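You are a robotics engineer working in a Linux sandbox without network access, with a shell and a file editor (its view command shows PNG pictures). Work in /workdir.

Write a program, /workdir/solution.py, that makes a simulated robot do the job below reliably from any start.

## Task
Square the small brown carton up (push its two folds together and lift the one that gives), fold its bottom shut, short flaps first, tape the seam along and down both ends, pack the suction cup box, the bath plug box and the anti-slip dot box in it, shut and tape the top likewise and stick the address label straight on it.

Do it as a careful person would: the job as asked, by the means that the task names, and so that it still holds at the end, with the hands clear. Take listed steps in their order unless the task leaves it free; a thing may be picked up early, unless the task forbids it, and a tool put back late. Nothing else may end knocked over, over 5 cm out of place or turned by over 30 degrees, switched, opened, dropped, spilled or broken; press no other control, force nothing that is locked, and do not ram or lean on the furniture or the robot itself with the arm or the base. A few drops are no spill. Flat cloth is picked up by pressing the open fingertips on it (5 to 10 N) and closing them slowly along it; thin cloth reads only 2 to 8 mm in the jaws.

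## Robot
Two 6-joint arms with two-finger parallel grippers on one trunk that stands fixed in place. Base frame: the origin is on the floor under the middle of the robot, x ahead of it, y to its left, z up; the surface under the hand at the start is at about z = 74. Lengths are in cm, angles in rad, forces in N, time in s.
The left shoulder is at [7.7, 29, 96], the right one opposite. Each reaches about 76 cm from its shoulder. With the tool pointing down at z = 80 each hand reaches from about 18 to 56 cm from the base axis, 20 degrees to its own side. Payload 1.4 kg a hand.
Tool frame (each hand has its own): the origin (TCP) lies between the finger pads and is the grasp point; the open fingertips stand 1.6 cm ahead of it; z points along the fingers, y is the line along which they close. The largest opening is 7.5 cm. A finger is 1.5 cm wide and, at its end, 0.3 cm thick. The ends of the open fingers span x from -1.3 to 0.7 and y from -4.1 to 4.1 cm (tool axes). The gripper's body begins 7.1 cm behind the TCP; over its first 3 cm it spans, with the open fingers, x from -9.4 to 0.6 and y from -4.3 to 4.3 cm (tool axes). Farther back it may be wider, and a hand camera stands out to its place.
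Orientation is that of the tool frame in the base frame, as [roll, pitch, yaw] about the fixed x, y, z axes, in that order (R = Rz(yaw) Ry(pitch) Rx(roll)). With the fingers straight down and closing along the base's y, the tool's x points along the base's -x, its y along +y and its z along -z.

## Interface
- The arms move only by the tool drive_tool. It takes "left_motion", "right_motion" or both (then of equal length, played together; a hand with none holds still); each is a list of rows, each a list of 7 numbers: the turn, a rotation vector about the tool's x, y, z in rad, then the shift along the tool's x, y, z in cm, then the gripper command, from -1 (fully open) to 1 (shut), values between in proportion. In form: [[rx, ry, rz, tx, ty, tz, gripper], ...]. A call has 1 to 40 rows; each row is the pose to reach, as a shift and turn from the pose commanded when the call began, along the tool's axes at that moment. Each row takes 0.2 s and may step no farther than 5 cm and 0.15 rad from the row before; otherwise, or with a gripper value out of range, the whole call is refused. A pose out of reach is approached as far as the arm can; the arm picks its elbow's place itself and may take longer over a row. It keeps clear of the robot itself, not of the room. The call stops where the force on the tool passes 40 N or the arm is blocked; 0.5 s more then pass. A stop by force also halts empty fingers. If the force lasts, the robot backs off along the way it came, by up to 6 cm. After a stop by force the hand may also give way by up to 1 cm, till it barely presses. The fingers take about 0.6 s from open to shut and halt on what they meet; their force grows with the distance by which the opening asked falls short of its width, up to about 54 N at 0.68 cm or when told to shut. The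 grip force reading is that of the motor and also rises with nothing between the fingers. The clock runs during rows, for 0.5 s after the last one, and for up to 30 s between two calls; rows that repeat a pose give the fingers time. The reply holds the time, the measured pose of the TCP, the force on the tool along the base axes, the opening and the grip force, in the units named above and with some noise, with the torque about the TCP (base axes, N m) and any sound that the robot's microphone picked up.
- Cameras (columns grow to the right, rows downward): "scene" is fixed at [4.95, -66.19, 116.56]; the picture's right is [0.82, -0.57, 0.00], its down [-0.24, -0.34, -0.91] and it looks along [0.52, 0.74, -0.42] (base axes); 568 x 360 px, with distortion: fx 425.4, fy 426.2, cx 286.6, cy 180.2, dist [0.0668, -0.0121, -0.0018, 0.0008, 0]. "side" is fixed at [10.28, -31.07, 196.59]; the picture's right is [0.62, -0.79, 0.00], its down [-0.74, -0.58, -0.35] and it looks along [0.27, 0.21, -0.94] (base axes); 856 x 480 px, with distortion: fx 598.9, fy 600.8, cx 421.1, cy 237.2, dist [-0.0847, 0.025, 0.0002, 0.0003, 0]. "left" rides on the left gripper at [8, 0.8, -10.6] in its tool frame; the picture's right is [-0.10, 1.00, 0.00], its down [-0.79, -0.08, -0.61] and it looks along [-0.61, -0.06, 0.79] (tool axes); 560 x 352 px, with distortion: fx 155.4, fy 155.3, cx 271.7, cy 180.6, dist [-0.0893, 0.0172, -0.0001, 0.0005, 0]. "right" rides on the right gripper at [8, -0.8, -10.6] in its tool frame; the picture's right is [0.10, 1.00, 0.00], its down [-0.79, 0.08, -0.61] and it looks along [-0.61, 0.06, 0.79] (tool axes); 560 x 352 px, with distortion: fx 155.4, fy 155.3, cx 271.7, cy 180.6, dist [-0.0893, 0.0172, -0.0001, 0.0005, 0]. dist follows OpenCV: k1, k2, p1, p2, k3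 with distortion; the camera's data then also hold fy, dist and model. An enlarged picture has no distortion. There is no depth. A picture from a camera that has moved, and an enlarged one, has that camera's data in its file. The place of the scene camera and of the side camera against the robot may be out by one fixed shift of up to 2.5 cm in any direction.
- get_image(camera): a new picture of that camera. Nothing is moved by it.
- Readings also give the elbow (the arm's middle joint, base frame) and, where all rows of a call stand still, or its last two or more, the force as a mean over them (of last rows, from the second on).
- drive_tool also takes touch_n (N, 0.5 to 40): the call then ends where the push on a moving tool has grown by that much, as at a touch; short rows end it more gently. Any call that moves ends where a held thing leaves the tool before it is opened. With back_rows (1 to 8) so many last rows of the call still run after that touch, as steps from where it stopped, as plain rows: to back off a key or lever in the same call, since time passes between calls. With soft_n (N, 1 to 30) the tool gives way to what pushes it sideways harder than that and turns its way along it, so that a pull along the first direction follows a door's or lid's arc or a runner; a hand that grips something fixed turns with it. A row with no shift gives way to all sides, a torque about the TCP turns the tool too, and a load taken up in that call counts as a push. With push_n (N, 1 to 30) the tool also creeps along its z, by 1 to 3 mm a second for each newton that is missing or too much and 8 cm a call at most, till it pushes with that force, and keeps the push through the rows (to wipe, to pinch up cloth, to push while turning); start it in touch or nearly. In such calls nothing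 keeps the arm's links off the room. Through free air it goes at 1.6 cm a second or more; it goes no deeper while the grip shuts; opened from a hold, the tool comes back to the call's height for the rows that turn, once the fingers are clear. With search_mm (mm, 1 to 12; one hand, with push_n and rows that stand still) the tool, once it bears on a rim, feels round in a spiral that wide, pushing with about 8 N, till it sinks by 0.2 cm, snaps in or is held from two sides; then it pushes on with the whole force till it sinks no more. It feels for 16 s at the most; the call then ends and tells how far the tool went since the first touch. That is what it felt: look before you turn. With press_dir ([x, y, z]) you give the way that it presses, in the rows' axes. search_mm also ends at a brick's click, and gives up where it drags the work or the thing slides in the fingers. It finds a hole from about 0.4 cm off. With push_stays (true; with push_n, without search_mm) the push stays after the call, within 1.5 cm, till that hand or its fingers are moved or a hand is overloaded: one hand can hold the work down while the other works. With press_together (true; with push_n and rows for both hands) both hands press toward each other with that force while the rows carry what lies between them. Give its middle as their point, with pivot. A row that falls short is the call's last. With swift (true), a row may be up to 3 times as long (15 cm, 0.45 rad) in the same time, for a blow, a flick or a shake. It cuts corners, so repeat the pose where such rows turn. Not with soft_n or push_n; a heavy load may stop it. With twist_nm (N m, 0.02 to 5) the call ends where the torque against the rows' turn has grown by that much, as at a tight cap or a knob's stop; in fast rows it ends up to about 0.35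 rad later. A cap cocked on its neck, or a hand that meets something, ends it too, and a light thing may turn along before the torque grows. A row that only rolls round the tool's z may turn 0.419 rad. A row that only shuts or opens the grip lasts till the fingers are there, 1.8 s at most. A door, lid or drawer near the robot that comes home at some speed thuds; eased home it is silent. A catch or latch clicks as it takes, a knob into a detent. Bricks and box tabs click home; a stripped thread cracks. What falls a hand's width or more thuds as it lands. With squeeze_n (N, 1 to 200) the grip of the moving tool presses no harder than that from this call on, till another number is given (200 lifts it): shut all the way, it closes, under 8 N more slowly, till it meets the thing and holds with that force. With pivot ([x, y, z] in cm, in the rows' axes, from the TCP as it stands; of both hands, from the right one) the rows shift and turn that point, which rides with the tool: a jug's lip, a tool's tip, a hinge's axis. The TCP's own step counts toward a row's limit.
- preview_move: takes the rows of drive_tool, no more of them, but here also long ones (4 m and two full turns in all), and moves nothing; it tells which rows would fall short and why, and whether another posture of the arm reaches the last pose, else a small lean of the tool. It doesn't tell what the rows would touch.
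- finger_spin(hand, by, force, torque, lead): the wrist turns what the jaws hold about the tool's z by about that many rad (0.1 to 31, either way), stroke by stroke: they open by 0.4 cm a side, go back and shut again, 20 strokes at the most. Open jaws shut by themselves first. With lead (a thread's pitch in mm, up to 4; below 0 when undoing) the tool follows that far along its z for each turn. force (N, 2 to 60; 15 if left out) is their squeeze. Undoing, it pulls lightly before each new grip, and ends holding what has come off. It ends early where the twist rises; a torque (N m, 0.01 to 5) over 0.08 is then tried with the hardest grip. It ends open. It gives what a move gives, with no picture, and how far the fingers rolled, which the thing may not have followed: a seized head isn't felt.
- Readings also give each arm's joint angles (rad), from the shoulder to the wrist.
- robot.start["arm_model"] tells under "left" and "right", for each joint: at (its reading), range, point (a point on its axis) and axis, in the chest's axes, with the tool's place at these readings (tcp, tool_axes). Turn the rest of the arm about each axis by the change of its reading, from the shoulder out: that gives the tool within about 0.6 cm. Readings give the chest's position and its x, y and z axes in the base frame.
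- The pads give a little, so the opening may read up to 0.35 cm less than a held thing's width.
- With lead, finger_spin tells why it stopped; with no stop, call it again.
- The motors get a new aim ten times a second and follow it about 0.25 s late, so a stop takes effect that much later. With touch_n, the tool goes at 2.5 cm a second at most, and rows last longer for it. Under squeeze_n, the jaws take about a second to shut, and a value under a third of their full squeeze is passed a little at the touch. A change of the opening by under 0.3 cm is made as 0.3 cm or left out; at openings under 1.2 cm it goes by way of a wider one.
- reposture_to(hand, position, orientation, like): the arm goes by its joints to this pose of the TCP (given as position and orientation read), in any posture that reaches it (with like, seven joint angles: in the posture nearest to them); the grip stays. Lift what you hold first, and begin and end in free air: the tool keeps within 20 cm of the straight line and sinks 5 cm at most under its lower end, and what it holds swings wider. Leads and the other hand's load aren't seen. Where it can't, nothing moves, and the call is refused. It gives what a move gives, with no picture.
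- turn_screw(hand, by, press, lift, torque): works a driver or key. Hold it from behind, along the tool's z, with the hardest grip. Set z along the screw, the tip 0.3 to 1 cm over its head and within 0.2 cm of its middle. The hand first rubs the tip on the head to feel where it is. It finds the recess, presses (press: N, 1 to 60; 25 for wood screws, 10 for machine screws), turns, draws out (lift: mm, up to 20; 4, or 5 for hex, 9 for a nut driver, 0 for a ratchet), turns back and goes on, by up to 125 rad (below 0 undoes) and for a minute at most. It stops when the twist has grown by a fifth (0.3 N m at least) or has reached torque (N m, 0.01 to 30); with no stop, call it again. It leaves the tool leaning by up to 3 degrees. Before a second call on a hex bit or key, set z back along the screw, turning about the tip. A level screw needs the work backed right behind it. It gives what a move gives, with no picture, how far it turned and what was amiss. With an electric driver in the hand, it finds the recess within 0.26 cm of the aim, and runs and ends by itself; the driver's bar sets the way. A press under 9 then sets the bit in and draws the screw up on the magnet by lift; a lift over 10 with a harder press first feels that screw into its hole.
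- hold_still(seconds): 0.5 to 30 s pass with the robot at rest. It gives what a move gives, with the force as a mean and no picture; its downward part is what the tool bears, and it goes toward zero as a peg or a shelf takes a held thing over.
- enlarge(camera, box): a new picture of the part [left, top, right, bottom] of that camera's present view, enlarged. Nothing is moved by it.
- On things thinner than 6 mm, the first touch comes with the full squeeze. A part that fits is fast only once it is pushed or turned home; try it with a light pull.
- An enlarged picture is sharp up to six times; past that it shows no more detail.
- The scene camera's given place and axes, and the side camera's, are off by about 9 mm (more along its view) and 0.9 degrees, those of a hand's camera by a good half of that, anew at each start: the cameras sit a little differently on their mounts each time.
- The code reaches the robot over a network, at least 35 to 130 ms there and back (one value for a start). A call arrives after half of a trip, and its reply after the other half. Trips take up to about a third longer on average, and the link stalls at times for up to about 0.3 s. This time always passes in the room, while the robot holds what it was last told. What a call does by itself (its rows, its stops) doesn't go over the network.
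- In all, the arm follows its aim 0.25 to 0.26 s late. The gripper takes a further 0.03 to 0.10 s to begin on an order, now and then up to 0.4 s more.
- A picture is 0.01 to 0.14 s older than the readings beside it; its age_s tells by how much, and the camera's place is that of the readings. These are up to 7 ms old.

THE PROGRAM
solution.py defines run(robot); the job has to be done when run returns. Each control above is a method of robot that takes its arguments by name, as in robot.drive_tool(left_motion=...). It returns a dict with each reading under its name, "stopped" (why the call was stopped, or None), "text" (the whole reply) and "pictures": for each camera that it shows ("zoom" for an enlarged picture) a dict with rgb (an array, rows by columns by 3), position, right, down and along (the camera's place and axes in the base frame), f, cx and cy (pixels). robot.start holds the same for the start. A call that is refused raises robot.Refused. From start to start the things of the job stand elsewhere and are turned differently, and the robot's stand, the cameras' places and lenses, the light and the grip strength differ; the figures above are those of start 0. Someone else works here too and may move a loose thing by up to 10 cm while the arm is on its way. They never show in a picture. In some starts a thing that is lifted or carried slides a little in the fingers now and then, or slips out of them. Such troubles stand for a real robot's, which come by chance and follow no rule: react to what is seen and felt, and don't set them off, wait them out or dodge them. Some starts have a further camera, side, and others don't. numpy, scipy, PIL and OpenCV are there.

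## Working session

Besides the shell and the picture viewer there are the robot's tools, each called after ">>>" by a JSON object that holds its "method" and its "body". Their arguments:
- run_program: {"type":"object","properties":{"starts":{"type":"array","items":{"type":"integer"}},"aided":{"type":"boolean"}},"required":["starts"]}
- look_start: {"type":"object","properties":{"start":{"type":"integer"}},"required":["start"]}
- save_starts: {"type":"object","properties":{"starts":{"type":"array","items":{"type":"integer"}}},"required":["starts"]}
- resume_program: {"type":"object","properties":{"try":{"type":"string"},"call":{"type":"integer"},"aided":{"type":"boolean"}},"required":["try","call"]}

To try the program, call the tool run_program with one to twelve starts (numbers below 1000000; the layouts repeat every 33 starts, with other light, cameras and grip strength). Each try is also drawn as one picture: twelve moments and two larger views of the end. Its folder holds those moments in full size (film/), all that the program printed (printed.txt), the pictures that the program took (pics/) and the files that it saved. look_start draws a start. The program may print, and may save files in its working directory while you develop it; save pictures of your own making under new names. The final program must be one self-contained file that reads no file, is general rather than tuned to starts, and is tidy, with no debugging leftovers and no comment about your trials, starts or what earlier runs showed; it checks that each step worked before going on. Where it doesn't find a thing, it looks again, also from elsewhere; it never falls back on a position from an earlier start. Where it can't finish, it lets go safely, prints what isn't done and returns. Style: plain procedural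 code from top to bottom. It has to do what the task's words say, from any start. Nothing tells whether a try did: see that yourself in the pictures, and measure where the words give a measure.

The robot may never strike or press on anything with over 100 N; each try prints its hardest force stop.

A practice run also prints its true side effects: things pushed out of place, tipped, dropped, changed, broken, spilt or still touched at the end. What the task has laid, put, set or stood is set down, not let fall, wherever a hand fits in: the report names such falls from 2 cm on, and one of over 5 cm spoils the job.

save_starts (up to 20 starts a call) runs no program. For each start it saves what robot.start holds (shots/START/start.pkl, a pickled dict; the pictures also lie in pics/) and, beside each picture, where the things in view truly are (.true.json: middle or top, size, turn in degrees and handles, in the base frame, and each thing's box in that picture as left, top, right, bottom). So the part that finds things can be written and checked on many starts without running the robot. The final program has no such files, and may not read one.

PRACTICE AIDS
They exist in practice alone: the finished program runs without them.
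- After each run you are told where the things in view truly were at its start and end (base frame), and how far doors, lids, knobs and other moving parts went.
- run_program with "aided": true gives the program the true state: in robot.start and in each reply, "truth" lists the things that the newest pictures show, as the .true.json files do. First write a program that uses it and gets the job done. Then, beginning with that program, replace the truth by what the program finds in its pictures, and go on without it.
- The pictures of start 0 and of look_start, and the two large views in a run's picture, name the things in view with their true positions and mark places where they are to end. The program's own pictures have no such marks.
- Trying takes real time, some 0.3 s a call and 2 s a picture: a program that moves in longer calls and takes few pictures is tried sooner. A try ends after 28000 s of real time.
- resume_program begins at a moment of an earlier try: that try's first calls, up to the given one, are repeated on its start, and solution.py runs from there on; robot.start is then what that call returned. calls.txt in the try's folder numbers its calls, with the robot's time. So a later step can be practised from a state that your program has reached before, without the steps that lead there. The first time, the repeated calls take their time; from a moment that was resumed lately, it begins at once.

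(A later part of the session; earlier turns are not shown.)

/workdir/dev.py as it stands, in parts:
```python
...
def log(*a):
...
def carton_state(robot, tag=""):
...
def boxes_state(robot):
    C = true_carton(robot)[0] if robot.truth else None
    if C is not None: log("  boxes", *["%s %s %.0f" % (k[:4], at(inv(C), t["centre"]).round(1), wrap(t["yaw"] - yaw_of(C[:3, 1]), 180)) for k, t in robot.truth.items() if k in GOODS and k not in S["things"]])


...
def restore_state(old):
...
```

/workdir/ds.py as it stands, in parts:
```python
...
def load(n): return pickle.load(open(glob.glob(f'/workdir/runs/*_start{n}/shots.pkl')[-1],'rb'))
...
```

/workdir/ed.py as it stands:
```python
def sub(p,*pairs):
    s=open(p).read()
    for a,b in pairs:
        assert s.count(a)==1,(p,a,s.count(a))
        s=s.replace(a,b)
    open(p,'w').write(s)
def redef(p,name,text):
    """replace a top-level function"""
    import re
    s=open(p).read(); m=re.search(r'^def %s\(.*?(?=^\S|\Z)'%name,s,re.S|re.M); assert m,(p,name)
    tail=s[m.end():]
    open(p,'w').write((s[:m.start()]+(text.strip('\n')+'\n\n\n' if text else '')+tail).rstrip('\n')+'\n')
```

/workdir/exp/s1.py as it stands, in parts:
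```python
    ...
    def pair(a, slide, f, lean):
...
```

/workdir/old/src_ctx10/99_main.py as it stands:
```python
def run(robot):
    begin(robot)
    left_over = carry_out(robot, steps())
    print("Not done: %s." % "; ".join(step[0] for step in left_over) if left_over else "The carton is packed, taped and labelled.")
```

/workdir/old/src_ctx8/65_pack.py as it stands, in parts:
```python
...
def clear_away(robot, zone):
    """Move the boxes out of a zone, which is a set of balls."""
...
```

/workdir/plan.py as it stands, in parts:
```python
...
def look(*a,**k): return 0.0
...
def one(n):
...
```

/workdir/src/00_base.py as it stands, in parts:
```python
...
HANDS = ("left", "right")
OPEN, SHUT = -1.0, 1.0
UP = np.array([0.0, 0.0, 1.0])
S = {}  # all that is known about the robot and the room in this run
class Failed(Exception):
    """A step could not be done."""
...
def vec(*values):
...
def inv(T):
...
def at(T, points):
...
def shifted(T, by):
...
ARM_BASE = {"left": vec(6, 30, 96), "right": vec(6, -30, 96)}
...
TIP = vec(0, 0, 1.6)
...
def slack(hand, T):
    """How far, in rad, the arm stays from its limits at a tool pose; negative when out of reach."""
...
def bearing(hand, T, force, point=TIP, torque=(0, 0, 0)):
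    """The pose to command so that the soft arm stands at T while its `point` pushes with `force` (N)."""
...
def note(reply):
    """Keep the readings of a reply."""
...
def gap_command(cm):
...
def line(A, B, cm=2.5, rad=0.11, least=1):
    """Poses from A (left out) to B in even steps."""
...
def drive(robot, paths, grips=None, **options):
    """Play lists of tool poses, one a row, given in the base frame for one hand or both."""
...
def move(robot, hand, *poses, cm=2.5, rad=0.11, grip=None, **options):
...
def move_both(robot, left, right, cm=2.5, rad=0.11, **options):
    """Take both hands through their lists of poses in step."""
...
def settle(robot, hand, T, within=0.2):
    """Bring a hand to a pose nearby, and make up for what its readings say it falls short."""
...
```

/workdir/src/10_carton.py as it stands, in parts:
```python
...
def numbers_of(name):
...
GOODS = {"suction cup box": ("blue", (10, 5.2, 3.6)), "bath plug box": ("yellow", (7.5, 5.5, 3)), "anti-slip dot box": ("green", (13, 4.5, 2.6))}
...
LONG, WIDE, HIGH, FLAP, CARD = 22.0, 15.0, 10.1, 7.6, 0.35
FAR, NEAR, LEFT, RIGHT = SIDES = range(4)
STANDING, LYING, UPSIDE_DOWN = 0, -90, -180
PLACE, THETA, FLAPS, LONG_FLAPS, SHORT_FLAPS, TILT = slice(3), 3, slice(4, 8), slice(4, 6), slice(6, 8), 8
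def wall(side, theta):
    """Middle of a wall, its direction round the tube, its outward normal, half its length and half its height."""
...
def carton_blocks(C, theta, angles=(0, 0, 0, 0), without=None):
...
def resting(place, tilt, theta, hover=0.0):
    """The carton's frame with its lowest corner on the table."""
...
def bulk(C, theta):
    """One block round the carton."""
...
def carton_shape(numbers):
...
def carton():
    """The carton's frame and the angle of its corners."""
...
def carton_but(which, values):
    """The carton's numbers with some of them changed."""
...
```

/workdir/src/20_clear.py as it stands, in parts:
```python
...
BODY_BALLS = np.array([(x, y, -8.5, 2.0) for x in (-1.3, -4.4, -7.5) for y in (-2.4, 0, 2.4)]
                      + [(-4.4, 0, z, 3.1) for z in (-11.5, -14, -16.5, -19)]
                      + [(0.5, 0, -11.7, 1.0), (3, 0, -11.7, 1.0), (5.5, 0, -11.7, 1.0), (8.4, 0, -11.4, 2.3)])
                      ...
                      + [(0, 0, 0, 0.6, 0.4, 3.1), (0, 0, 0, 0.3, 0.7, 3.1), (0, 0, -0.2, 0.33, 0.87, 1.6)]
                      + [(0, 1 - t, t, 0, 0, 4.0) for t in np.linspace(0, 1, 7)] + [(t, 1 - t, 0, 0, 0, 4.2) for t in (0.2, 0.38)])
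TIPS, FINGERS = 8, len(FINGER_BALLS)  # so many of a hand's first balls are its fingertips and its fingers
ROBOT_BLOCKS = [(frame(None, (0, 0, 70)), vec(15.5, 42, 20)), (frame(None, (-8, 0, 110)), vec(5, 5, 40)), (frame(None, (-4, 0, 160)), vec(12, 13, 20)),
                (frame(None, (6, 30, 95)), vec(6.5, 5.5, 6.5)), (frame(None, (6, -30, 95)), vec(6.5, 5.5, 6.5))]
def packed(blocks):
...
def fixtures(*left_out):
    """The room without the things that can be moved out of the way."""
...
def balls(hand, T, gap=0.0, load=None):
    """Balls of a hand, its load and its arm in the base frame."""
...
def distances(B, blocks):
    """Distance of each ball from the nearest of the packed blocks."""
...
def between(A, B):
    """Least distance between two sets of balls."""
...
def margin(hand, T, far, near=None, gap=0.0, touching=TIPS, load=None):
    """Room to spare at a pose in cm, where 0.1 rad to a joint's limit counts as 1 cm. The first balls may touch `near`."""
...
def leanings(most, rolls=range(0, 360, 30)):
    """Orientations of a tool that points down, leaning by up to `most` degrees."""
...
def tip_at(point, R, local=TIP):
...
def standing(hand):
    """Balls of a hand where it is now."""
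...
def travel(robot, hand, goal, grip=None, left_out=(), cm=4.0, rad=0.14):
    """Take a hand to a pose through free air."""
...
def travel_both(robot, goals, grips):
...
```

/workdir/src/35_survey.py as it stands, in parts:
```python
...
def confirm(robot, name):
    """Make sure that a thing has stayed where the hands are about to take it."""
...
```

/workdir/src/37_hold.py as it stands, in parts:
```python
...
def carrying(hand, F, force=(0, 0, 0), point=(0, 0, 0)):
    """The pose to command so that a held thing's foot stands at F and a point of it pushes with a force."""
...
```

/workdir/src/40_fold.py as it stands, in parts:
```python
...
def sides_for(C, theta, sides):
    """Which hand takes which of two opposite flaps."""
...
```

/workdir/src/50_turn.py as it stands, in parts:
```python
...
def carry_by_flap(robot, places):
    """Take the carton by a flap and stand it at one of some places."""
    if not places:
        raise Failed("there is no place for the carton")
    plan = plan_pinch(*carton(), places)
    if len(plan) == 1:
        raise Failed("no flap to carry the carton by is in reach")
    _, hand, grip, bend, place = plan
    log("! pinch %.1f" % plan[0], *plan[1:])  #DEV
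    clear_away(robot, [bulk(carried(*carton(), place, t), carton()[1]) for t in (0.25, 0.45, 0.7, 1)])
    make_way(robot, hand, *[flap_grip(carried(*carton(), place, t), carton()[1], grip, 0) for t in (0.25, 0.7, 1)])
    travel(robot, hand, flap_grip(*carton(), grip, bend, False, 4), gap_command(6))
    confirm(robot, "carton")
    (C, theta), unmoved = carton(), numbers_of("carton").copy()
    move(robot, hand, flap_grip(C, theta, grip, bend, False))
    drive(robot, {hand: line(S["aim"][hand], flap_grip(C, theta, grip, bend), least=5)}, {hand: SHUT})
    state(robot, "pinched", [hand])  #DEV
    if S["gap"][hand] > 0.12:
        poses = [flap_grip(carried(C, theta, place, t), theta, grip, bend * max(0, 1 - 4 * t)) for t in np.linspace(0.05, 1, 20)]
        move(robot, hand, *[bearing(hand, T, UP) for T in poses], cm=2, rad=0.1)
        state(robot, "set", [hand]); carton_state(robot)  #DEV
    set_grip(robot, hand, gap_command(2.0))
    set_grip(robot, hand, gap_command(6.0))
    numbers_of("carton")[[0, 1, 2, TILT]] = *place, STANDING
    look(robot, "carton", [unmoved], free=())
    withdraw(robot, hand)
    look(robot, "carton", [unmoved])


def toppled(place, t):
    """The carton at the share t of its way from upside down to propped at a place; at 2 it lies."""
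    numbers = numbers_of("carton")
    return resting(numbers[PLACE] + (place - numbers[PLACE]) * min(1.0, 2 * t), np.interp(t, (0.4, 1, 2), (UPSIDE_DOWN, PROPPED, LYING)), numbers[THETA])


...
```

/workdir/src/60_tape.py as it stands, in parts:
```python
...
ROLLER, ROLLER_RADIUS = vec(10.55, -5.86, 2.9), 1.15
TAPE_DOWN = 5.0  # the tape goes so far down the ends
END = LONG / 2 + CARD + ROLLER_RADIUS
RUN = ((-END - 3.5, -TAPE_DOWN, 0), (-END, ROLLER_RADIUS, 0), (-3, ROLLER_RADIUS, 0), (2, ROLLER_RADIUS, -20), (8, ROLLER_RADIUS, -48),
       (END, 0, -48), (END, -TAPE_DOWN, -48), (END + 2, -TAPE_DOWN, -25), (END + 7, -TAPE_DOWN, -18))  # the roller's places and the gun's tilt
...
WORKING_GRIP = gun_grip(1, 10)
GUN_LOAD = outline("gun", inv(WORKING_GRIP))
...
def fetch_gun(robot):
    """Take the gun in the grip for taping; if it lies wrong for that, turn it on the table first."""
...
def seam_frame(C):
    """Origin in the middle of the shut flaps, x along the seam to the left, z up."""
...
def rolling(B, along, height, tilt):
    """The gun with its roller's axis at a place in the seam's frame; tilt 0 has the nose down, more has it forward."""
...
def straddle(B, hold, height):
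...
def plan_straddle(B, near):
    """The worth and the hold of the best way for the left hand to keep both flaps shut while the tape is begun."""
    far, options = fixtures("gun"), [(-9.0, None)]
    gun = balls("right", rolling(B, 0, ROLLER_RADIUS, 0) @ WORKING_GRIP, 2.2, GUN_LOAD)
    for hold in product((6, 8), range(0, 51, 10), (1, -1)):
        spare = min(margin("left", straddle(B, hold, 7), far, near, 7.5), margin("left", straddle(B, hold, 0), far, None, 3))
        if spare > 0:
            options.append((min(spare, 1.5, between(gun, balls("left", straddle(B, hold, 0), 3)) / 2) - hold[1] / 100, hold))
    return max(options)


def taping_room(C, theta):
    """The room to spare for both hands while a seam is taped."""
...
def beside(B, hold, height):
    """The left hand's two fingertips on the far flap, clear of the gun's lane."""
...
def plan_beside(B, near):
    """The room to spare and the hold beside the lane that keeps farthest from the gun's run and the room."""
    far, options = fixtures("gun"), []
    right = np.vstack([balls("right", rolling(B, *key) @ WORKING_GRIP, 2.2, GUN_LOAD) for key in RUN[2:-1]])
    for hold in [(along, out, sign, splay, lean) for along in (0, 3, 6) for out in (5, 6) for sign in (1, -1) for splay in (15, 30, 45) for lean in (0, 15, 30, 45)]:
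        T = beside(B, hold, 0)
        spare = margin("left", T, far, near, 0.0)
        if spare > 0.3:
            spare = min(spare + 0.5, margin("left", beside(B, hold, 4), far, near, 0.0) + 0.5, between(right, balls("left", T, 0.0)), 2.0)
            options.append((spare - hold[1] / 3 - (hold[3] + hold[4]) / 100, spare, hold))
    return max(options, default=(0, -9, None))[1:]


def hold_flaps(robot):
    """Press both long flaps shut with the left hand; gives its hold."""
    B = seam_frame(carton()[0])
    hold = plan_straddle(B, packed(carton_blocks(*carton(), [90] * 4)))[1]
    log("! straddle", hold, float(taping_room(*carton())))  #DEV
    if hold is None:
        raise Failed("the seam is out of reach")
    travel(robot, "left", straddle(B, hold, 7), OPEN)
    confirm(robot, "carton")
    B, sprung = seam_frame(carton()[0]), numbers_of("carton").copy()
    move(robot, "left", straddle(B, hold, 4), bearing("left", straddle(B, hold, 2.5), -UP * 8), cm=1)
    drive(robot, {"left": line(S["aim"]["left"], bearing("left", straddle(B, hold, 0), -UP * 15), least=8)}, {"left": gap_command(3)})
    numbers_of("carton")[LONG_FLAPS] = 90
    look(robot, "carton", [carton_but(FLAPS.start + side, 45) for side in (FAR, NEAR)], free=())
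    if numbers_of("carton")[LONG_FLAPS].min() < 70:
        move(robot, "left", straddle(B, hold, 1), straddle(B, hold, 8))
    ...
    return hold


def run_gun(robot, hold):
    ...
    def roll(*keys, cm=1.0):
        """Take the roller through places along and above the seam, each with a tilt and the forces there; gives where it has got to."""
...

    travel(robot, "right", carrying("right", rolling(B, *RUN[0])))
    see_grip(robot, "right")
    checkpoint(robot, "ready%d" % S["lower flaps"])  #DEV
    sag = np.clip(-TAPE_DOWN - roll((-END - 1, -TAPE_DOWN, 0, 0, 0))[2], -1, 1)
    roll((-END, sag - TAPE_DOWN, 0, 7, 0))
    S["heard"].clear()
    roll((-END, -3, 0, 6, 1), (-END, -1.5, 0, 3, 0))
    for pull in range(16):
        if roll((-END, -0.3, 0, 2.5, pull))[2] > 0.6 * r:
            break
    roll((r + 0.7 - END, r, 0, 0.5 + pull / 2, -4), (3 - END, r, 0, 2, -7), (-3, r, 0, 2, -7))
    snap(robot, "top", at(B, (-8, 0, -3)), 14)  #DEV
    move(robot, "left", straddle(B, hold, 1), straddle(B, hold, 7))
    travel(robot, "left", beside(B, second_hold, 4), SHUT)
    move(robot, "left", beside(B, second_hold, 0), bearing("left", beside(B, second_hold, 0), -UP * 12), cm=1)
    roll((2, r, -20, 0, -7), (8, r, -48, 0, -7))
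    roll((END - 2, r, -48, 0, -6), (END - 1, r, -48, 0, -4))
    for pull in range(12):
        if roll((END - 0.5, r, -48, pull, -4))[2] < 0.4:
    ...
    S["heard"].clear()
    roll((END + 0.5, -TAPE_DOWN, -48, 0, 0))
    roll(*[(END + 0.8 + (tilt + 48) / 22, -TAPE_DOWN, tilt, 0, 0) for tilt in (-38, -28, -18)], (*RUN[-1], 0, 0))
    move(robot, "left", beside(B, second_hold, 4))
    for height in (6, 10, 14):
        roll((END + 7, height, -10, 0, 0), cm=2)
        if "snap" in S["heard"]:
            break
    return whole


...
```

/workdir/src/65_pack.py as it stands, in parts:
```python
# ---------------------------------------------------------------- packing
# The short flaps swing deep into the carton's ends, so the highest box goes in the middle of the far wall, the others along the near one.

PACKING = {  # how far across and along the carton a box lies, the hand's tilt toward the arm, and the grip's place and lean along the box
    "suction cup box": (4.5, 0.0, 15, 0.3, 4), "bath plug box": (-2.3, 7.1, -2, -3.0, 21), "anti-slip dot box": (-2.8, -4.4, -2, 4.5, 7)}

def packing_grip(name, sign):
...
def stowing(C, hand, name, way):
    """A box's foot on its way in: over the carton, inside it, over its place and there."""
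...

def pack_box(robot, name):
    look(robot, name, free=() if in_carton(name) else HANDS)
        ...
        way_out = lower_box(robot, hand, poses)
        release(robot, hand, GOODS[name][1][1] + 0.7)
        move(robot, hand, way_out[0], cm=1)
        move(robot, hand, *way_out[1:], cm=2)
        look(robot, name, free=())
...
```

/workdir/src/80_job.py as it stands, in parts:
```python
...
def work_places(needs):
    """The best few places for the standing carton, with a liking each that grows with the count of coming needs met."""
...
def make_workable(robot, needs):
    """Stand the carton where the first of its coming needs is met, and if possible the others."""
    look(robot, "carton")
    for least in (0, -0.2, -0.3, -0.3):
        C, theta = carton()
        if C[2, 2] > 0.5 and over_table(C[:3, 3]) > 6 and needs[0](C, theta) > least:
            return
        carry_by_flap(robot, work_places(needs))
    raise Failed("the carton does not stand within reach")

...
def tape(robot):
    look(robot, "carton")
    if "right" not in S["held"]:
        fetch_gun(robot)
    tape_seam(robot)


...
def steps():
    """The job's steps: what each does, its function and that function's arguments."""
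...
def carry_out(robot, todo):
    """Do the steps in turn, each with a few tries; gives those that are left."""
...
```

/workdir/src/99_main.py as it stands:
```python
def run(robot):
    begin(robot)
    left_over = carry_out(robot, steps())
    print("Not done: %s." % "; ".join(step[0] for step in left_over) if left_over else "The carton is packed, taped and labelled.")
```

View /workdir/v/m.jpg

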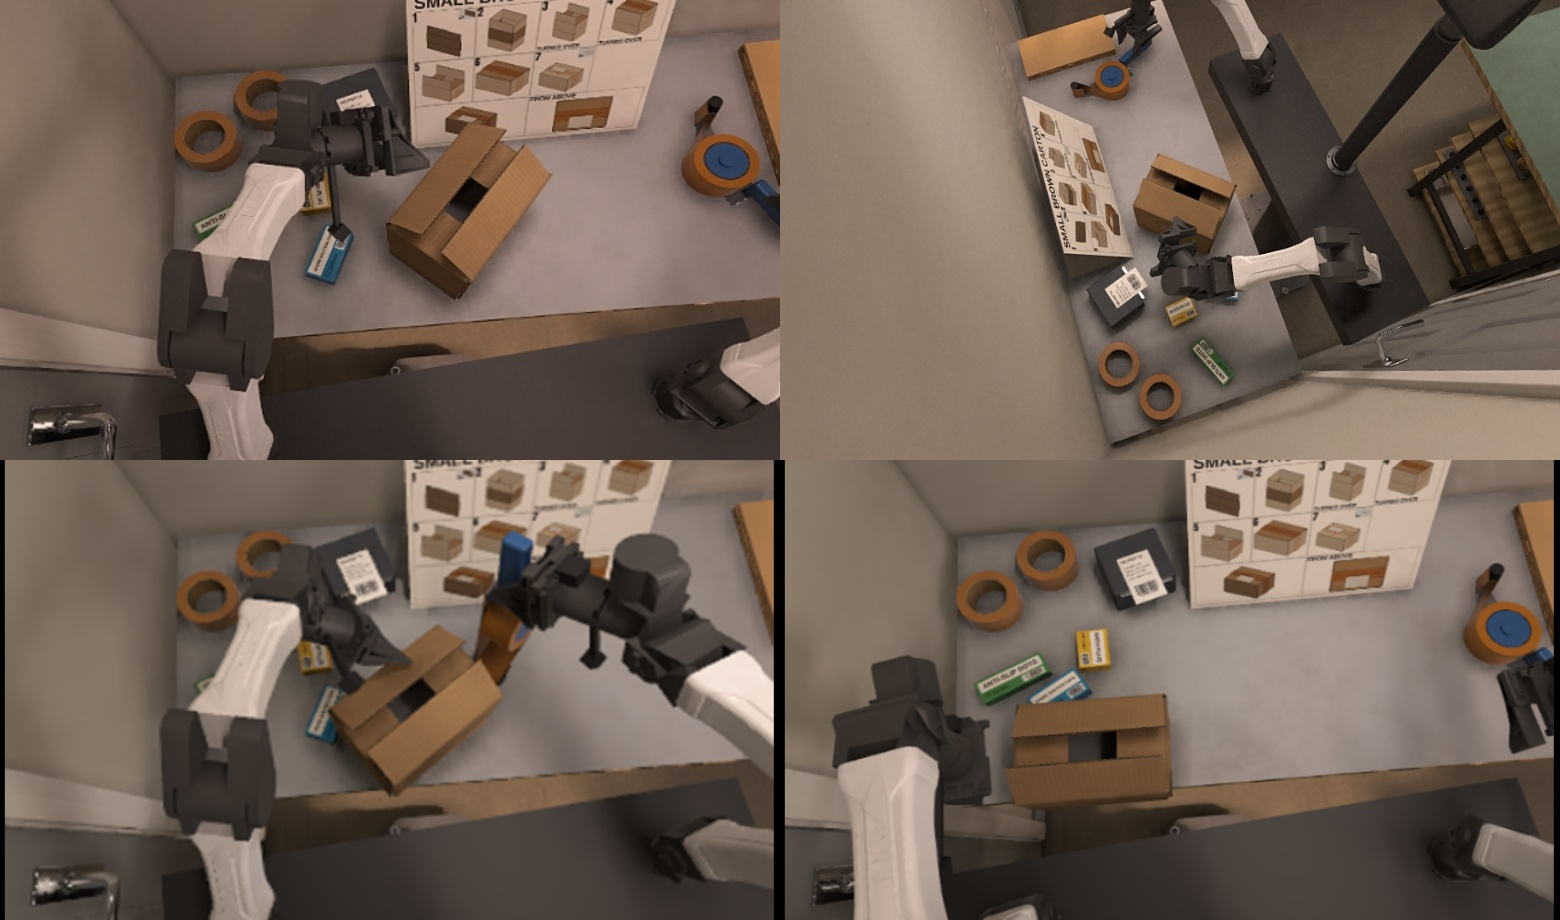

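```bash
cd /workdir && export OMP_NUM_THREADS=1 && python k10.py 68/145 s4 170-191 left; python k10.py 68/135 s4 178-190 left; python - <<'E'
import pickle
R=pickle.load(open('runs/068_start145/rec.pkl','rb'))
for x in R:
    if x[0] in (182,):
        for t in x[3]['truth']:
            if 'carton' in t['name']: print(t['name'][18:],t.get('centre'),t.get('now'),t.get('pivot'))
E
```

```text
172 tips [3.3 8.3 6.8] [-4.5  8.4  6.9] F [-0.  2.  7.] [75, 68, 99, 98]
173 tips [-0.1  8.6  5.5] [-3.5  8.7  5.6] F [ 1.  2. 23.] [85, 84, 99, 98]
177 tips [0.  8.6 5.5] [-3.4  8.6  5.6] F [-0.  2. 22.] [85, 84, 99, 98]
181 tips [0.  8.6 5.5] [-3.4  8.6  5.6] F [ 1.  2. 22.] [85, 84, 99, 98]
182 tips [0.  8.6 5.6] [-3.4  8.7  5.6] F [ 1.  4. 23.] [85, 84, 99, 98]
183 tips [0.  8.6 5.5] [-3.4  8.7  5.6] F [ 1.  2. 23.] [85, 84, 99, 98]
184 tips [0.  8.6 5.5] [-3.4  8.6  5.6] F [ 0.  3. 22.] [85, 84, 99, 98]
185 tips [0.  8.6 5.5] [-3.4  8.6  5.6] F [ 1.  2. 21.] [85, 84, 99, 98]
186 tips [0.  8.6 5.5] [-3.4  8.6  5.6] F [ 1.  1. 21.] [85, 84, 99, 98]
187 tips [0.  8.6 5.5] [-3.4  8.6  5.6] F [ 1.  3. 23.] [85, 84, 99, 98]
188 tips [0.  8.6 5.5] [-3.4  8.6  5.6] F [ 1.  3. 22.] [85, 84, 99, 98]
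189 tips [0.  8.6 5.6] [-3.4  8.6  5.6] F [ 1.  4. 24.] [85, 84, 99, 98]
191 tips [ 0.4 -2.4 12.6] [-2.9 -3.  12.6] F [-0.  2. -2.] [53, 50, 99, 98]
178 tips [3.8 8.6 6.8] [-4.   8.7  6.9] F [ 0. -1.  6.] [70, 68, 102, 102]
179 tips [1.5 8.8 5.1] [-1.8  8.9  5.1] F [-1.  4. 22.] [90, 90, 97, 98]
183 tips [1.4 8.8 5.2] [-1.8  8.8  5.1] F [-1.  3. 21.] [90, 90, 97, 98]
187 tips [1.4 8.8 5.2] [-1.8  8.8  5.1] F [-0.  4. 20.] [90, 90, 97, 98]
188 tips [1.4 8.8 5.2] [-1.8  8.9  5.1] F [-1.  3. 20.] [90, 90, 97, 98]
189 tips [1.4 8.8 5.1] [-1.9  8.8  5.1] F [-1.  3. 20.] [90, 90, 97, 98]
190 tips [1.4 8.8 5.1] [-1.9  8.8  5.1] F [-0.  4. 20.] [90, 90, 97, 98]
 [35.6, -11.4, 86.6] None None
 inside None None None
 left bottom flap [36.4, -1.0, 90.7] 98.6 [33.9, 1.9, 91.3]
 left wall [33.9, 1.9, 86.6] 87.4 [39.8, 6.6, 86.6]
 front bottom flap [38.4, -8.8, 92.1] 84.4 [35.6, -11.4, 91.7]
 back bottom flap [44.6, -4.0, 92.1] 84.8 [47.4, -1.4, 91.7]
 back wall [47.4, -1.4, 86.6] 92.5 [54.7, -9.6, 86.6]
 left top flap [33.9, 1.9, 78.1] -0.1 [33.9, 1.9, 82.0]
 right bottom flap [46.6, -11.7, 90.8] 98.4 [49.1, -14.6, 91.3]
 right wall [49.1, -14.6, 86.6] 87.4 [43.2, -19.3, 86.6]
 front top flap [35.7, -11.3, 77.8] 0.4 [35.6, -11.4, 81.6]
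```

```bash
cd /workdir && export OMP_NUM_THREADS=1 && cat > k12.py <<'E'
exec(open('/workdir/lab.py').read())
d='/workdir/runs/068_start135'
restore_state(pickle.load(open(f'{d}/ck_ready0.pkl','rb'))[1]); R={x[0]:x for x in pickle.load(open(d+'/rec.pkl','rb'))}
nl=len(S['load']['right']); print(FINGERS,len(BODY_BALLS),nl)
def nm(i,n): return 'f%d'%i if i<FINGERS else 'b%d'%(i-FINGERS) if i<FINGERS+len(BODY_BALLS) else 'g%d'%(i-FINGERS-len(BODY_BALLS)) if i<FINGERS+len(BODY_BALLS)+n else 'l%d'%(i-FINGERS-len(BODY_BALLS)-n)
for n in (198,200,201,205,206,207,208,209):
    note(R[n][3]); A,B=standing('left'),standing('right')
    D=np.linalg.norm(A[:,None,:3]-B[None,:,:3],axis=2)-A[:,None,3]-B[None,:,3]
    o=np.dstack(np.unravel_index(np.argsort(D,axis=None),D.shape))[0]
    o=[p for p in o if p[0]>=FINGERS+9][:4]
    print(n,*['%s-%s %.1f'%(nm(i,0),nm(j,nl),D[i,j]) for i,j in o], 'robot %.1f %s'%(distances(A,packed(ROBOT_BLOCKS)).min(),nm(distances(A,packed(ROBOT_BLOCKS)).argmin(),0)), np.round(R[n][3]['left_joint angles'],2))
print(plan_beside(S['B'],packed(carton_blocks(*carton(), [90] * 4))))
E
python k12.py
```

```text
20 17 25
198 b16-g15 2.5 b16-g17 3.0 b16-g13 3.2 l6-g24 3.8 robot 4.2 l13 [0.27 0.78 0.   1.28 1.01 0.68 0.78]
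200 l5-g24 1.6 l12-g24 2.6 l6-g24 2.7 b16-g17 2.9 robot 4.2 l13 [0.27 0.78 0.   1.28 1.01 0.68 0.78]
201 l5-g24 1.6 l12-g24 2.5 l6-g24 2.7 b16-g17 2.9 robot 4.2 l13 [0.27 0.78 0.   1.28 1.01 0.68 0.78]
205 l5-g24 1.5 l12-g24 2.5 l6-g24 2.8 b16-g19 3.0 robot 4.2 l13 [0.27 0.78 0.   1.28 1.01 0.68 0.78]
206 l5-g24 1.6 l12-g24 2.4 l6-g24 3.1 b16-g5 3.1 robot 4.2 l13 [0.27 0.78 0.   1.28 1.   0.68 0.78]
207 l12-g24 1.5 l5-g24 1.7 b16-g7 1.7 l12-g23 1.9 robot 4.2 l13 [0.26 0.79 0.   1.28 1.01 0.68 0.78]
208 l12-g24 1.8 l5-g24 2.5 b16-g11 2.7 b16-g9 3.0 robot 4.2 l13 [0.26 0.79 0.   1.28 1.01 0.68 0.78]
209 l12-g24 2.2 b16-g11 2.7 b16-g9 3.2 b16-g13 3.4 robot 4.2 l13 [0.26 0.79 0.   1.28 1.01 0.68 0.78]
(1.5929887625447767, (6, 6, 1, 45, 30))
```

```bash
cd /workdir && export OMP_NUM_THREADS=1 && python - <<'E'
from ed import *
sub('src/20_clear.py',('[(0, 1 - t, t, 0, 0, 4.0) for t in np.linspace(0, 1, 7)] + [(t, 1 - t, 0, 0, 0, 4.2) for t in (0.2, 0.38)])','[(0, 1 - t, t, 0, 0, 4.0 if t else 6.0) for t in np.linspace(0, 1, 7)] + [(0.2, 0.8, 0, 0, 0, 5.8), (0.4, 0.6, 0, 0, 0, 4.4)])'))
E
cat > k13.py <<'E'
exec(open('/workdir/lab.py').read())
d='/workdir/runs/068_start135'
restore_state(pickle.load(open(f'{d}/ck_s4.pkl','rb'))[1])
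r=ROLLER_RADIUS
keys=[(2,r,-20),(8,r,-48),(11.5,r,-48),(END+1,0,-48),(END,-5,-48),(END+2,-5,-25),(END+7,-5,-18),(END+7,6,-10),(END+7,14,-10)]
for low in (0,90):
  S['lower flaps']=low
  for place in ([42,-6,40],[42,-8,46],[42,-10,52],[44,-8,52],[42,-12,46],[44,-6,58],[40,-14,40]):
    C=resting(vec(*place),0,88); B=seam_frame(C); near=packed(carton_blocks(C,88,[90]*4))
    sp,hold=plan_beside(B,near)
    if hold is None: print(low,place,None); continue
    L=balls('left',beside(B,hold,0),0.0)
    out=[]
    for k in keys:
        T=rolling(B,*k)@WORKING_GRIP
        out.append('%.1f'%between(balls('right',T,2.2,GUN_LOAD),L[FINGERS:]) if slack('right',T)>-0.5 else '-')
    print(low,place,'%.1f'%sp,hold,*out,'room %.1f'%taping_room(C,88))
E
python k13.py
```

```text
0 [42, -6, 40] -0.3 (6, 5, 1, 45, 30) 9.2 1.2 -0.1 -0.7 1.1 1.5 1.5 1.6 2.9 room -0.3
0 [42, -8, 46] 1.7 (6, 5, 1, 45, 15) 6.4 2.8 2.7 3.1 3.1 3.7 4.8 2.8 6.0 room 1.2
0 [42, -10, 52] 2.0 (6, 5, 1, 45, 15) 6.4 2.8 2.7 3.5 4.8 3.7 4.8 2.8 6.0 room 1.2
0 [44, -8, 52] 2.0 (6, 5, 1, 45, 15) 6.4 2.8 2.7 3.5 4.8 3.7 4.8 2.8 6.0 room 1.2
0 [42, -12, 46] 2.0 (6, 5, 1, 45, 15) 6.4 2.8 2.7 3.5 4.8 3.7 4.8 2.8 6.0 room 1.2
0 [44, -6, 58] 2.0 (6, 5, 1, 45, 15) 6.4 2.8 2.7 3.5 4.8 3.7 4.8 2.8 6.0 room 1.2
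0 [40, -14, 40] 2.0 (6, 6, 1, 45, 30) 9.7 2.1 2.7 2.4 2.5 2.4 2.4 2.5 3.6 room 1.2
90 [42, -6, 40] 0.9 (6, 5, 1, 45, 30) 9.2 1.2 1.0 0.3 1.6 1.5 1.5 1.6 2.9 room 0.9
90 [42, -8, 46] 2.0 (6, 5, 1, 45, 15) 6.4 2.8 2.7 2.9 4.8 3.7 4.8 2.8 6.0 room 1.2
90 [42, -10, 52] 2.0 (6, 5, 1, 45, 15) 6.4 2.8 2.7 3.5 4.8 3.7 4.8 2.8 6.0 room 1.2
90 [44, -8, 52] 2.0 (6, 5, 1, 45, 15) 6.4 2.8 2.7 3.5 4.8 3.7 4.8 2.8 6.0 room 1.2
90 [42, -12, 46] 2.0 (6, 5, 1, 45, 15) 6.4 2.8 2.7 3.5 4.8 3.7 4.8 2.8 6.0 room 1.2
90 [44, -6, 58] 1.9 (6, 5, 1, 45, 0) 3.6 3.8 5.5 7.1 8.3 6.6 8.5 5.7 8.7 room 1.2
90 [40, -14, 40] 2.0 (6, 5, 1, 45, 15) 6.4 2.8 2.7 3.2 4.7 3.7 4.8 2.8 6.0 room 0.3
```

```bash
cd /workdir && export OMP_NUM_THREADS=1 && python - <<'E'
from ed import *
p='src/60_tape.py'
sub(p,
('for key in RUN[2:-1]])','for key in RUN[2:]])'),
('margin("left", straddle(B, hold, 0), far, None, 3))','margin("left", straddle(B, hold, 0), far, None, 5))'),
('balls("left", straddle(B, hold, 0), 3))','balls("left", straddle(B, hold, 0), 5))'),
('''    drive(robot, {"left": line(S["aim"]["left"], bearing("left", straddle(B, hold, 0), -UP * 15), least=8)}, {"left": gap_command(3)})
''','''    aside = B[:3, 1] * at(inv(B) @ S["pose"]["left"], TIP)[1]
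    drive(robot, {"left": line(S["aim"]["left"], bearing("left", straddle(B, hold, 0), -UP * 15 - 2 * aside), least=8)}, {"left": gap_command(4.8)})
    log("  straddle at", at(inv(B) @ S["pose"]["left"], TIP))  #DEV
'''),
('''    travel(robot, "right", carrying("right", rolling(B, *RUN[0])))
''','''    def tear_off(along, tilt):
        S["heard"].clear()
        for height in (6, 10, 14):
            roll((along, height, tilt, 0, 0), cm=2)
            if "snap" in S["heard"]:
                break

    def give_up(reason):
        roll((-END - 3.5, 0, 0, 0, 0))
        tear_off(-END - 3.5, 0)
        move(robot, "left", straddle(B, hold, 1), straddle(B, hold, 8))
        numbers_of("carton")[LONG_FLAPS] = 55
        raise Failed(reason)

    travel(robot, "right", carrying("right", rolling(B, *RUN[0])))
'''),
('''    roll((-END, sag - TAPE_DOWN, 0, 7, 0))
    S["heard"].clear()
    roll((-END, -3, 0, 6, 1), (-END, -1.5, 0, 3, 0))
    for pull in range(16):
        if roll((-END, -0.3, 0, 2.5, pull))[2] > 0.6 * r:
            break
    roll((r + 0.7 - END, r, 0, 0.5 + pull / 2, -4), (3 - END, r, 0, 2, -7), (-3, r, 0, 2, -7))
''','''    S["heard"].clear()
    roll((-END, sag - TAPE_DOWN, 0, 7, 0))
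    S["heard"] = [sound for sound in S["heard"] if sound == "rip"]
    on_wall = roll((-END, -3, 0, 6, 1), (-END, -1.5, 0, 3, 0))[0]
    if "rip" not in S["heard"]:
        give_up("the tape does not catch")
    for pull in range(16):
        along, _, height = roll((-END, -0.3, 0, 2.5, pull))
        if height > 0.6 * r and along > on_wall + 0.55 or height > 1.8 * r:
            break
    if roll((r + 0.7 - END, r, 0, 1 + pull / 2, -3), (3 - END, r, 0, 2, -7), (-3, r, 0, 2, -7))[0] < -8:
        give_up("the roller does not get over the edge")
'''),
('''    S["heard"].clear()
    roll((END + 0.5, -TAPE_DOWN, -48, 0, 0))
''','''    roll((END + 0.5, -TAPE_DOWN, -48, 0, 0))
'''),
('''    move(robot, "left", beside(B, second_hold, 4))
    for height in (6, 10, 14):
        roll((END + 7, height, -10, 0, 0), cm=2)
        if "snap" in S["heard"]:
            break
    return whole
''','''    tear_off(END + 7, -10)
    move(robot, "left", beside(B, second_hold, 0), beside(B, second_hold, 4))
    return whole
'''))
p='src/50_turn.py'
sub(p,('''def toppled(place, t):''','''def slide_carton(robot, places):
    """Slide the standing carton between the fingertips of both hands toward one of some places."""
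    here, theta, far, plans = numbers_of("carton").copy(), carton()[1], fixtures(), []
    way = max(places, key=lambda pair: pair[1] - np.linalg.norm((pair[0] - here[PLACE]) / vec(1, 1, 3)) / 20)[0] - here[PLACE]
    way *= 30 / max(30, abs(way[2]))
    near = [packed(carton_shape(carton_but(PLACE, here[PLACE] + way * t))) for t in (0, 1)]

    def poke(hand, side, R, t, off=0.0, force=0.0):
        C, (middle, _, normal, _, _) = resting(here[PLACE] + way * t, STANDING, theta), wall(side, theta)
        T = tip_at(at(C, middle + normal * (0.5 + off)), R)
        return bearing(hand, T, -C[:3, :3] @ normal * force) if force else T

    def worth(hand, side, R):
        return min(1.5, *[margin(hand, poke(hand, side, R, t, off), far, near[t]) for t, off in product((0, 1), (0, 2.5))]) - R[2, 2]

    for who in [sides_for(*carton(), pair) for pair in ((FAR, NEAR), (LEFT, RIGHT))]:
        holds = [(hand, side, max(leanings(60), key=lambda R: worth(hand, side, R))) for hand, side in who.items()]
        plans.append((min(worth(*hold) + hold[2][2, 2] for hold in holds), holds))
    spare, holds = max(plans, key=lambda plan: plan[0])
    log("! slide %.1f" % spare, here[PLACE].round(), way.round(), [hold[1] for hold in holds])  #DEV
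    if spare < 0:
        raise Failed("the carton's walls are out of reach")
    clear_away(robot, [bulk(resting(here[PLACE] + way * t, STANDING, theta), theta) for t in (0.5, 1)])
    travel_both(robot, {hold[0]: poke(*hold, 0, 2.5) for hold in holds}, dict.fromkeys(HANDS, SHUT))
    confirm(robot, "carton")
    keys = [(0, 0, 0)] + [(t, 0, 5) for t in np.linspace(0, 1, 9)] + [(1, 0, 0), (1, 2.5, 0)]
    move_both(robot, *[[poke(*hold, *key) for key in keys] for hold in holds], cm=1.0)
    numbers_of("carton")[PLACE] = here[PLACE] + way
    look(robot, "carton", [here])


def toppled(place, t):'''),
('''    if not places:
        raise Failed("there is no place for the carton")
    plan = plan_pinch''','''    plan = plan_pinch'''))
p='src/80_job.py'
sub(p,('''        carry_by_flap(robot, work_places(needs))
''','''        places = work_places(needs)
        if not places:
            raise Failed("there is no place for the carton")
        (slide_carton if C[2, 2] > 0.5 and numbers_of("carton")[LONG_FLAPS].max() > 33 else carry_by_flap)(robot, places)
'''),
('''    look(robot, "carton")
    if "right" not in S["held"]:
        fetch_gun(robot)
''','''    if "right" not in S["held"]:
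        make_workable(robot, [taping_room])
        fetch_gun(robot)
'''))
p='src/65_pack.py'
sub(p,
('so the highest box goes in the middle of the far wall, the others along the near one.','so the highest box is pushed to the middle of the near wall, the others go along the far one.'),
('''"suction cup box": (4.5, 0.0, 15, 0.3, 4), "bath plug box": (-2.3, 7.1, -2, -3.0, 21), "anti-slip dot box": (-2.8, -4.4, -2, 4.5, 7)}''',
 '''"suction cup box": (-0.8, 0.0, 7, 0.3, 4), "bath plug box": (4.1, 7.1, 22, -3.0, 21), "anti-slip dot box": (3.9, -4.4, 18, 4.5, 7)}'''),
('''def pack_box(robot, name):''','''def nudge_box(robot, hand, name, way):
    """Push the box that was just let go against the near wall with the shut fingers."""
    C, (_, wide, high) = carton()[0], GOODS[name][1]
    T, out = stowing(C, hand, name, way)[-1] @ packing_grip(name, 1), C[:3, 0] * np.sign(C[:3, 0] @ (C[:3, 3] - ARM_BASE[hand]))

    def tips(across, height):
        return tip_at(C[:3, 3] + out * across + C[:3, 1] * 0.8 * way + UP * (high + height + 1.5 * CARD - HIGH / 2), T[:3, :3])

    behind = (at(S["pose"][hand], TIP) - C[:3, 3]) @ out + wide / 2 + 1.3
    move(robot, hand, shifted(S["aim"][hand], UP * 0.5), tips(0, 2), grip=SHUT, cm=0.5)
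    settle(robot, hand, tips(behind, 1.5), 0.3)
    move(robot, hand, shifted(S["aim"][hand], -UP * 3.3), tips(wide + 0.4 - WIDE / 2, -1.8), cm=0.8)
    boxes_state(robot)  #DEV
    move(robot, hand, tips(0, -1), tips(0, 3), cm=1.5)


def pack_box(robot, name):'''),
('''GOODS[name][1][1] + 0.7)
        move(robot, hand, way_out[0], cm=1)
''','''GOODS[name][1][1] + 0.8)
        move(robot, hand, way_out[0], cm=1)
        if PACKING[name][0] < 0:
            nudge_box(robot, hand, name, way)
'''))
sub('dev.py',("if k in GOODS and k not in S[\"things\"]])","if k in GOODS and np.abs(at(inv(C), t['centre'])[:2]).max() < 12])"))
E
cat plan.py | head -60; python plan.py 0
```

```text
# kinematic dry run of the whole job on modelled layouts: plan.py 0,1,2 [v]
exec(open('/workdir/lab.py').read())
from multiprocessing import Pool
class Mock:
    class Refused(Exception): pass
    n=0; t=0; truth={}
    def rep(s,P=None):
        o=dict(text='',stopped=None,time=s.t)
        for h in HANDS:
            A=(P or {}).get(h,S['sent'][h]); o[h+'_position']=A[:3,3]; o[h+'_orientation']=Rotation.from_matrix(A[:3,:3]).as_euler('xyz'); o[h+'_ft_force']=[0,0,0]; o[h+'_finger_gap']=max(s.width.get(h,.3),(1-S['grip'][h])*3.75)
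        return o
    def drive_tool(s,**k):
        s.n+=1; P={}
        for h in HANDS:
            rows=k.get(h+'_motion')
            if rows is None: continue
            bad=0
            for r in rows:
                P[h]=S['sent'][h]@frame(Rotation.from_rotvec(r[:3]).as_matrix(),r[3:6]); bad+=joints(h,P[h],AS_READ) is None
            if bad: log('!! out of reach',h,bad)
            n=len(rows)
        s.t+=n*.2+.6; S.setdefault('heard',[]).append('rip')
        return s.rep(P)
    def hold_still(s,seconds): s.t+=seconds; return s.rep()
def look(*a,**k): return 0.0
def nothing(*a,**k): return None,20,{}
survey=see_grip=snap=boxes_state=carton_state=tr=gun_state=checkpoint=state=print_=nothing
def shows(*a): return []
_take=take
def take(robot,hand,name,grip):
    robot.width[hand]=handling(name)[0]; _take(robot,hand,name,grip)
_release=release
def release(robot,hand,gap):
    _release(robot,hand,gap); robot.width[hand]=.3
_lf=lift_fold
def lift_fold(robot):
    global bearing
    b=bearing; bearing=lambda hand,T,*a: T
    try: _lf(robot)
    finally: bearing=b
flap_state=nothing
_aof=ahead_of_friction
def ahead_of_friction(hand,path):
    w=min(-1 if q is None else min((q-JOINT_LOW).min(),(JOINT_HIGH-q).min()) for T in path for q in [joints(hand,T)])
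    if w<-0.03: log('!  beyond limit',hand,'%.2f'%w,[f.name for f in traceback.extract_stack()[-5:-2]])
    return _aof(hand,path)
def one(n):
    global print
    _LOG.clear(); set_room(n); S['heard']=[]; S['play']=dict.fromkeys(HANDS,0*JOINT_PLAY); S["gun's place"]=numbers_of('gun').copy(); r=Mock(); r.width={}; t0=time.time(); print=nothing
    for h in HANDS: S['aim'][h]=S['pose'][h]=S['sent'][h]=S['read'][h]=tool((30,ARM_BASE[h][1]*.7,104),-UP,(-1,0,0))
    try: left=carry_out(r,steps()); res='OK' if not left else 'STOP '+left[0][0]
    except Exception: res='CRASH '+traceback.format_exc()[-500:]
    L=[l for l in _LOG if l.startswith('!' if len(sys.argv)>2 else ('!!','!  '))]
    L=list(dict.fromkeys(L))
    return re.sub(r'array|np\.float64| +(?= )|(?<=\[) ','','%d %s t%.0f cpu %.0f pinch %d pass %d gun %d'%(n,res,r.t,time.time()-t0,*[sum(l.startswith(k) for l in _LOG) for k in ('! pinch','! shift','! shift gun')])+''.join('\n   '+l[:200] for l in L))
if __name__=='__main__':
    N=range(32) if sys.argv[1]=='all' else [int(a) for a in sys.argv[1].split(',')]
    with Pool(2) as p:
        for o in p.imap(one,N): sys.stdout.write(o+'\n'); sys.stdout.flush()
0 OK t680 cpu 28 pinch 2 pass 6 gun 2
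```

```bash
cd /workdir && cat > exp/t1.py <<'E'
def experiment(robot):
    carry_out(robot, steps()[3:4])
    slide_carton(robot, [(vec(38, 2, 25), 0)])
    carton_state(robot, "slid")
    left = carry_out(robot, steps()[4:5])
    log("LEFT", [s[0] for s in left][:1])
E
./b.py exp/t1.py 68/132:s3
```

```text
resume try 068_start132 call 96
```

>>> {"method": "resume_program", "body": {"try": "068_start132", "call": 96, "aided": true}}

```text
start 132: the program ran to its end; ended at 462 s after 146 calls; force stops 0; side effects: none; picture: runs/069_start132/film.png
truly, at the start (base frame, cm): suction cup box middle [30.2, 14.2, 75.8], turned -61.0 degrees; small brown carton inside top [39.8, -7.0, 81.8], turned -87.0 degrees; bath plug box middle [47.3, 17.1, 75.5], turned 116.0 degrees; anti-slip dot box middle [32.8, 26.1, 75.3], turned 164.0 degrees; address label middle [60.8, 14.3, 81.5], turned -78.0 degrees; small brown carton left bottom flap middle [35.6, -3.7, 74.8], turned to 0.0 degrees (shut 90.0, open 0.0); small brown carton front bottom flap middle [35.4, -7.3, 74.2], turned to 0.0 degrees (shut 90.0, open 0.0); small brown carton left wall middle [44.1, -3.3, 74.8], turned to 2.0 degrees (shut 90.0, open 0.0); small brown carton back bottom flap middle [36.1, -22.2, 75.1], turned to 0.0 degrees (shut 90.0, open 0.0); small brown carton back wall middle [44.9, -21.8, 75.1], turned to 178.0 degrees (shut 90.0, open 0.0); small brown carton right bottom flap middle [36.6, -25.7, 74.4], turned to -0.0 degrees (shut 90.0, open 0.0); small brown carton left top flap middle [52.6, -2.9, 74.8], turned to 0.0 degrees (shut 90.0, open 0.0); small brown carton front top flap middle [53.1, -6.4, 74.2], turned to 0.0 degrees (shut 90.0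, open 0.0); small brown carton right wall middle [45.1, -25.3, 74.4], turned to 2.0 degrees (shut 90.0, open 0.0); small brown carton back top flap middle [53.8, -21.4, 75.1], turned to 0.0 degrees (shut 90.0, open 0.0); small brown carton right top flap middle [53.6, -24.9, 74.4], turned to -0.0 degrees (shut 90.0, open 0.0)
truly, at the end (base frame, cm): small brown carton middle [34.8, -11.3, 86.6], turned -40.0 degrees; suction cup box middle [28.5, 16.7, 75.8], turned 30.0 degrees; small brown carton inside top [39.8, -5.4, 91.1], turned -40.0 degrees; bath plug box middle [46.2, 19.1, 75.5], turned 113.0 degrees; anti-slip dot box middle [32.8, 26.1, 75.3], turned 164.0 degrees; address label middle [60.8, 14.3, 81.5], turned -78.0 degrees; small brown carton left bottom flap middle [34.2, -1.0, 90.9], turned to 96.3 degrees (shut 90.0, open 0.0); small brown carton back bottom flap middle [42.7, -2.8, 91.7], turned to 90.5 degrees (shut 90.0, open 0.0); blue tape gun middle [48.1, -48.0, 76.9], turned 30.0 degrees; small brown carton back wall middle [45.2, 0.1, 86.6], turned to 92.6 degrees (shut 90.0, open 0.0); small brown carton front bottom flap middle [37.3, -8.3, 91.7], turned to 90.4 degrees (shut 90.0, open 0.0); small brown carton left wall middle [31.4, 1.6, 86.6], turned to 87.4 degrees (shut 90.0, open 0.0); small brown carton right bottom flap middle [45.8, -10.2, 90.9], turned to 97.0 degrees (shut 90.0, open 0.0); small brown carton left top flap middle [31.5, 1.5, 78.2], turned to 1.2 degrees (shut 90.0, open 0.0); small brown carton back top flap middle [45.2, 0.1, 77.8], turned to 0.1 degrees (shut 90.0, open 0.0); small brown carton right wall middle [48.6, -12.7, 86.6], turned to 87.4 degrees (shut 90.0, open 0.0)
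truly, parts that move: small brown carton left bottom flap turns from 90 (shut) to 0 (open) degrees: 0 at the start, 0 to 164.8 on the way, 96.3 at the end; small brown carton front bottom flap turns from 90 (shut) to 0 (open) degrees: 0 at the start, -3 to 90.6 on the way, 90.4 at the end; small brown carton left wall turns from 90 (shut) to 0 (open) degrees: 2 at the start, 2 to 135 on the way, 87.4 at the end; small brown carton back bottom flap turns from 90 (shut) to 0 (open) degrees: 0 at the start, -7.4 to 90.6 on the way, 90.5 at the end; small brown carton back wall turns from 90 (shut) to 0 (open) degrees: 178 at the start, 45 to 178 on the way, 92.6 at the end; small brown carton right bottom flap turns from 90 (shut) to 0 (open) degrees: -0 at the start, -0 to 165.7 on the way, 97 at the end; small brown carton left top flap turns from 90 (shut) to 0 (open) degrees: 0 at the start, 0 to 1.5 on the way, 1.2 at the end; small brown carton front top flap turns from 90 (shut) to 0 (open) degrees: 0 at the start, -0.5 to 1.8 on the way, 0.9 at the end
Could not tape the bottom: the gun is out of reach.
```

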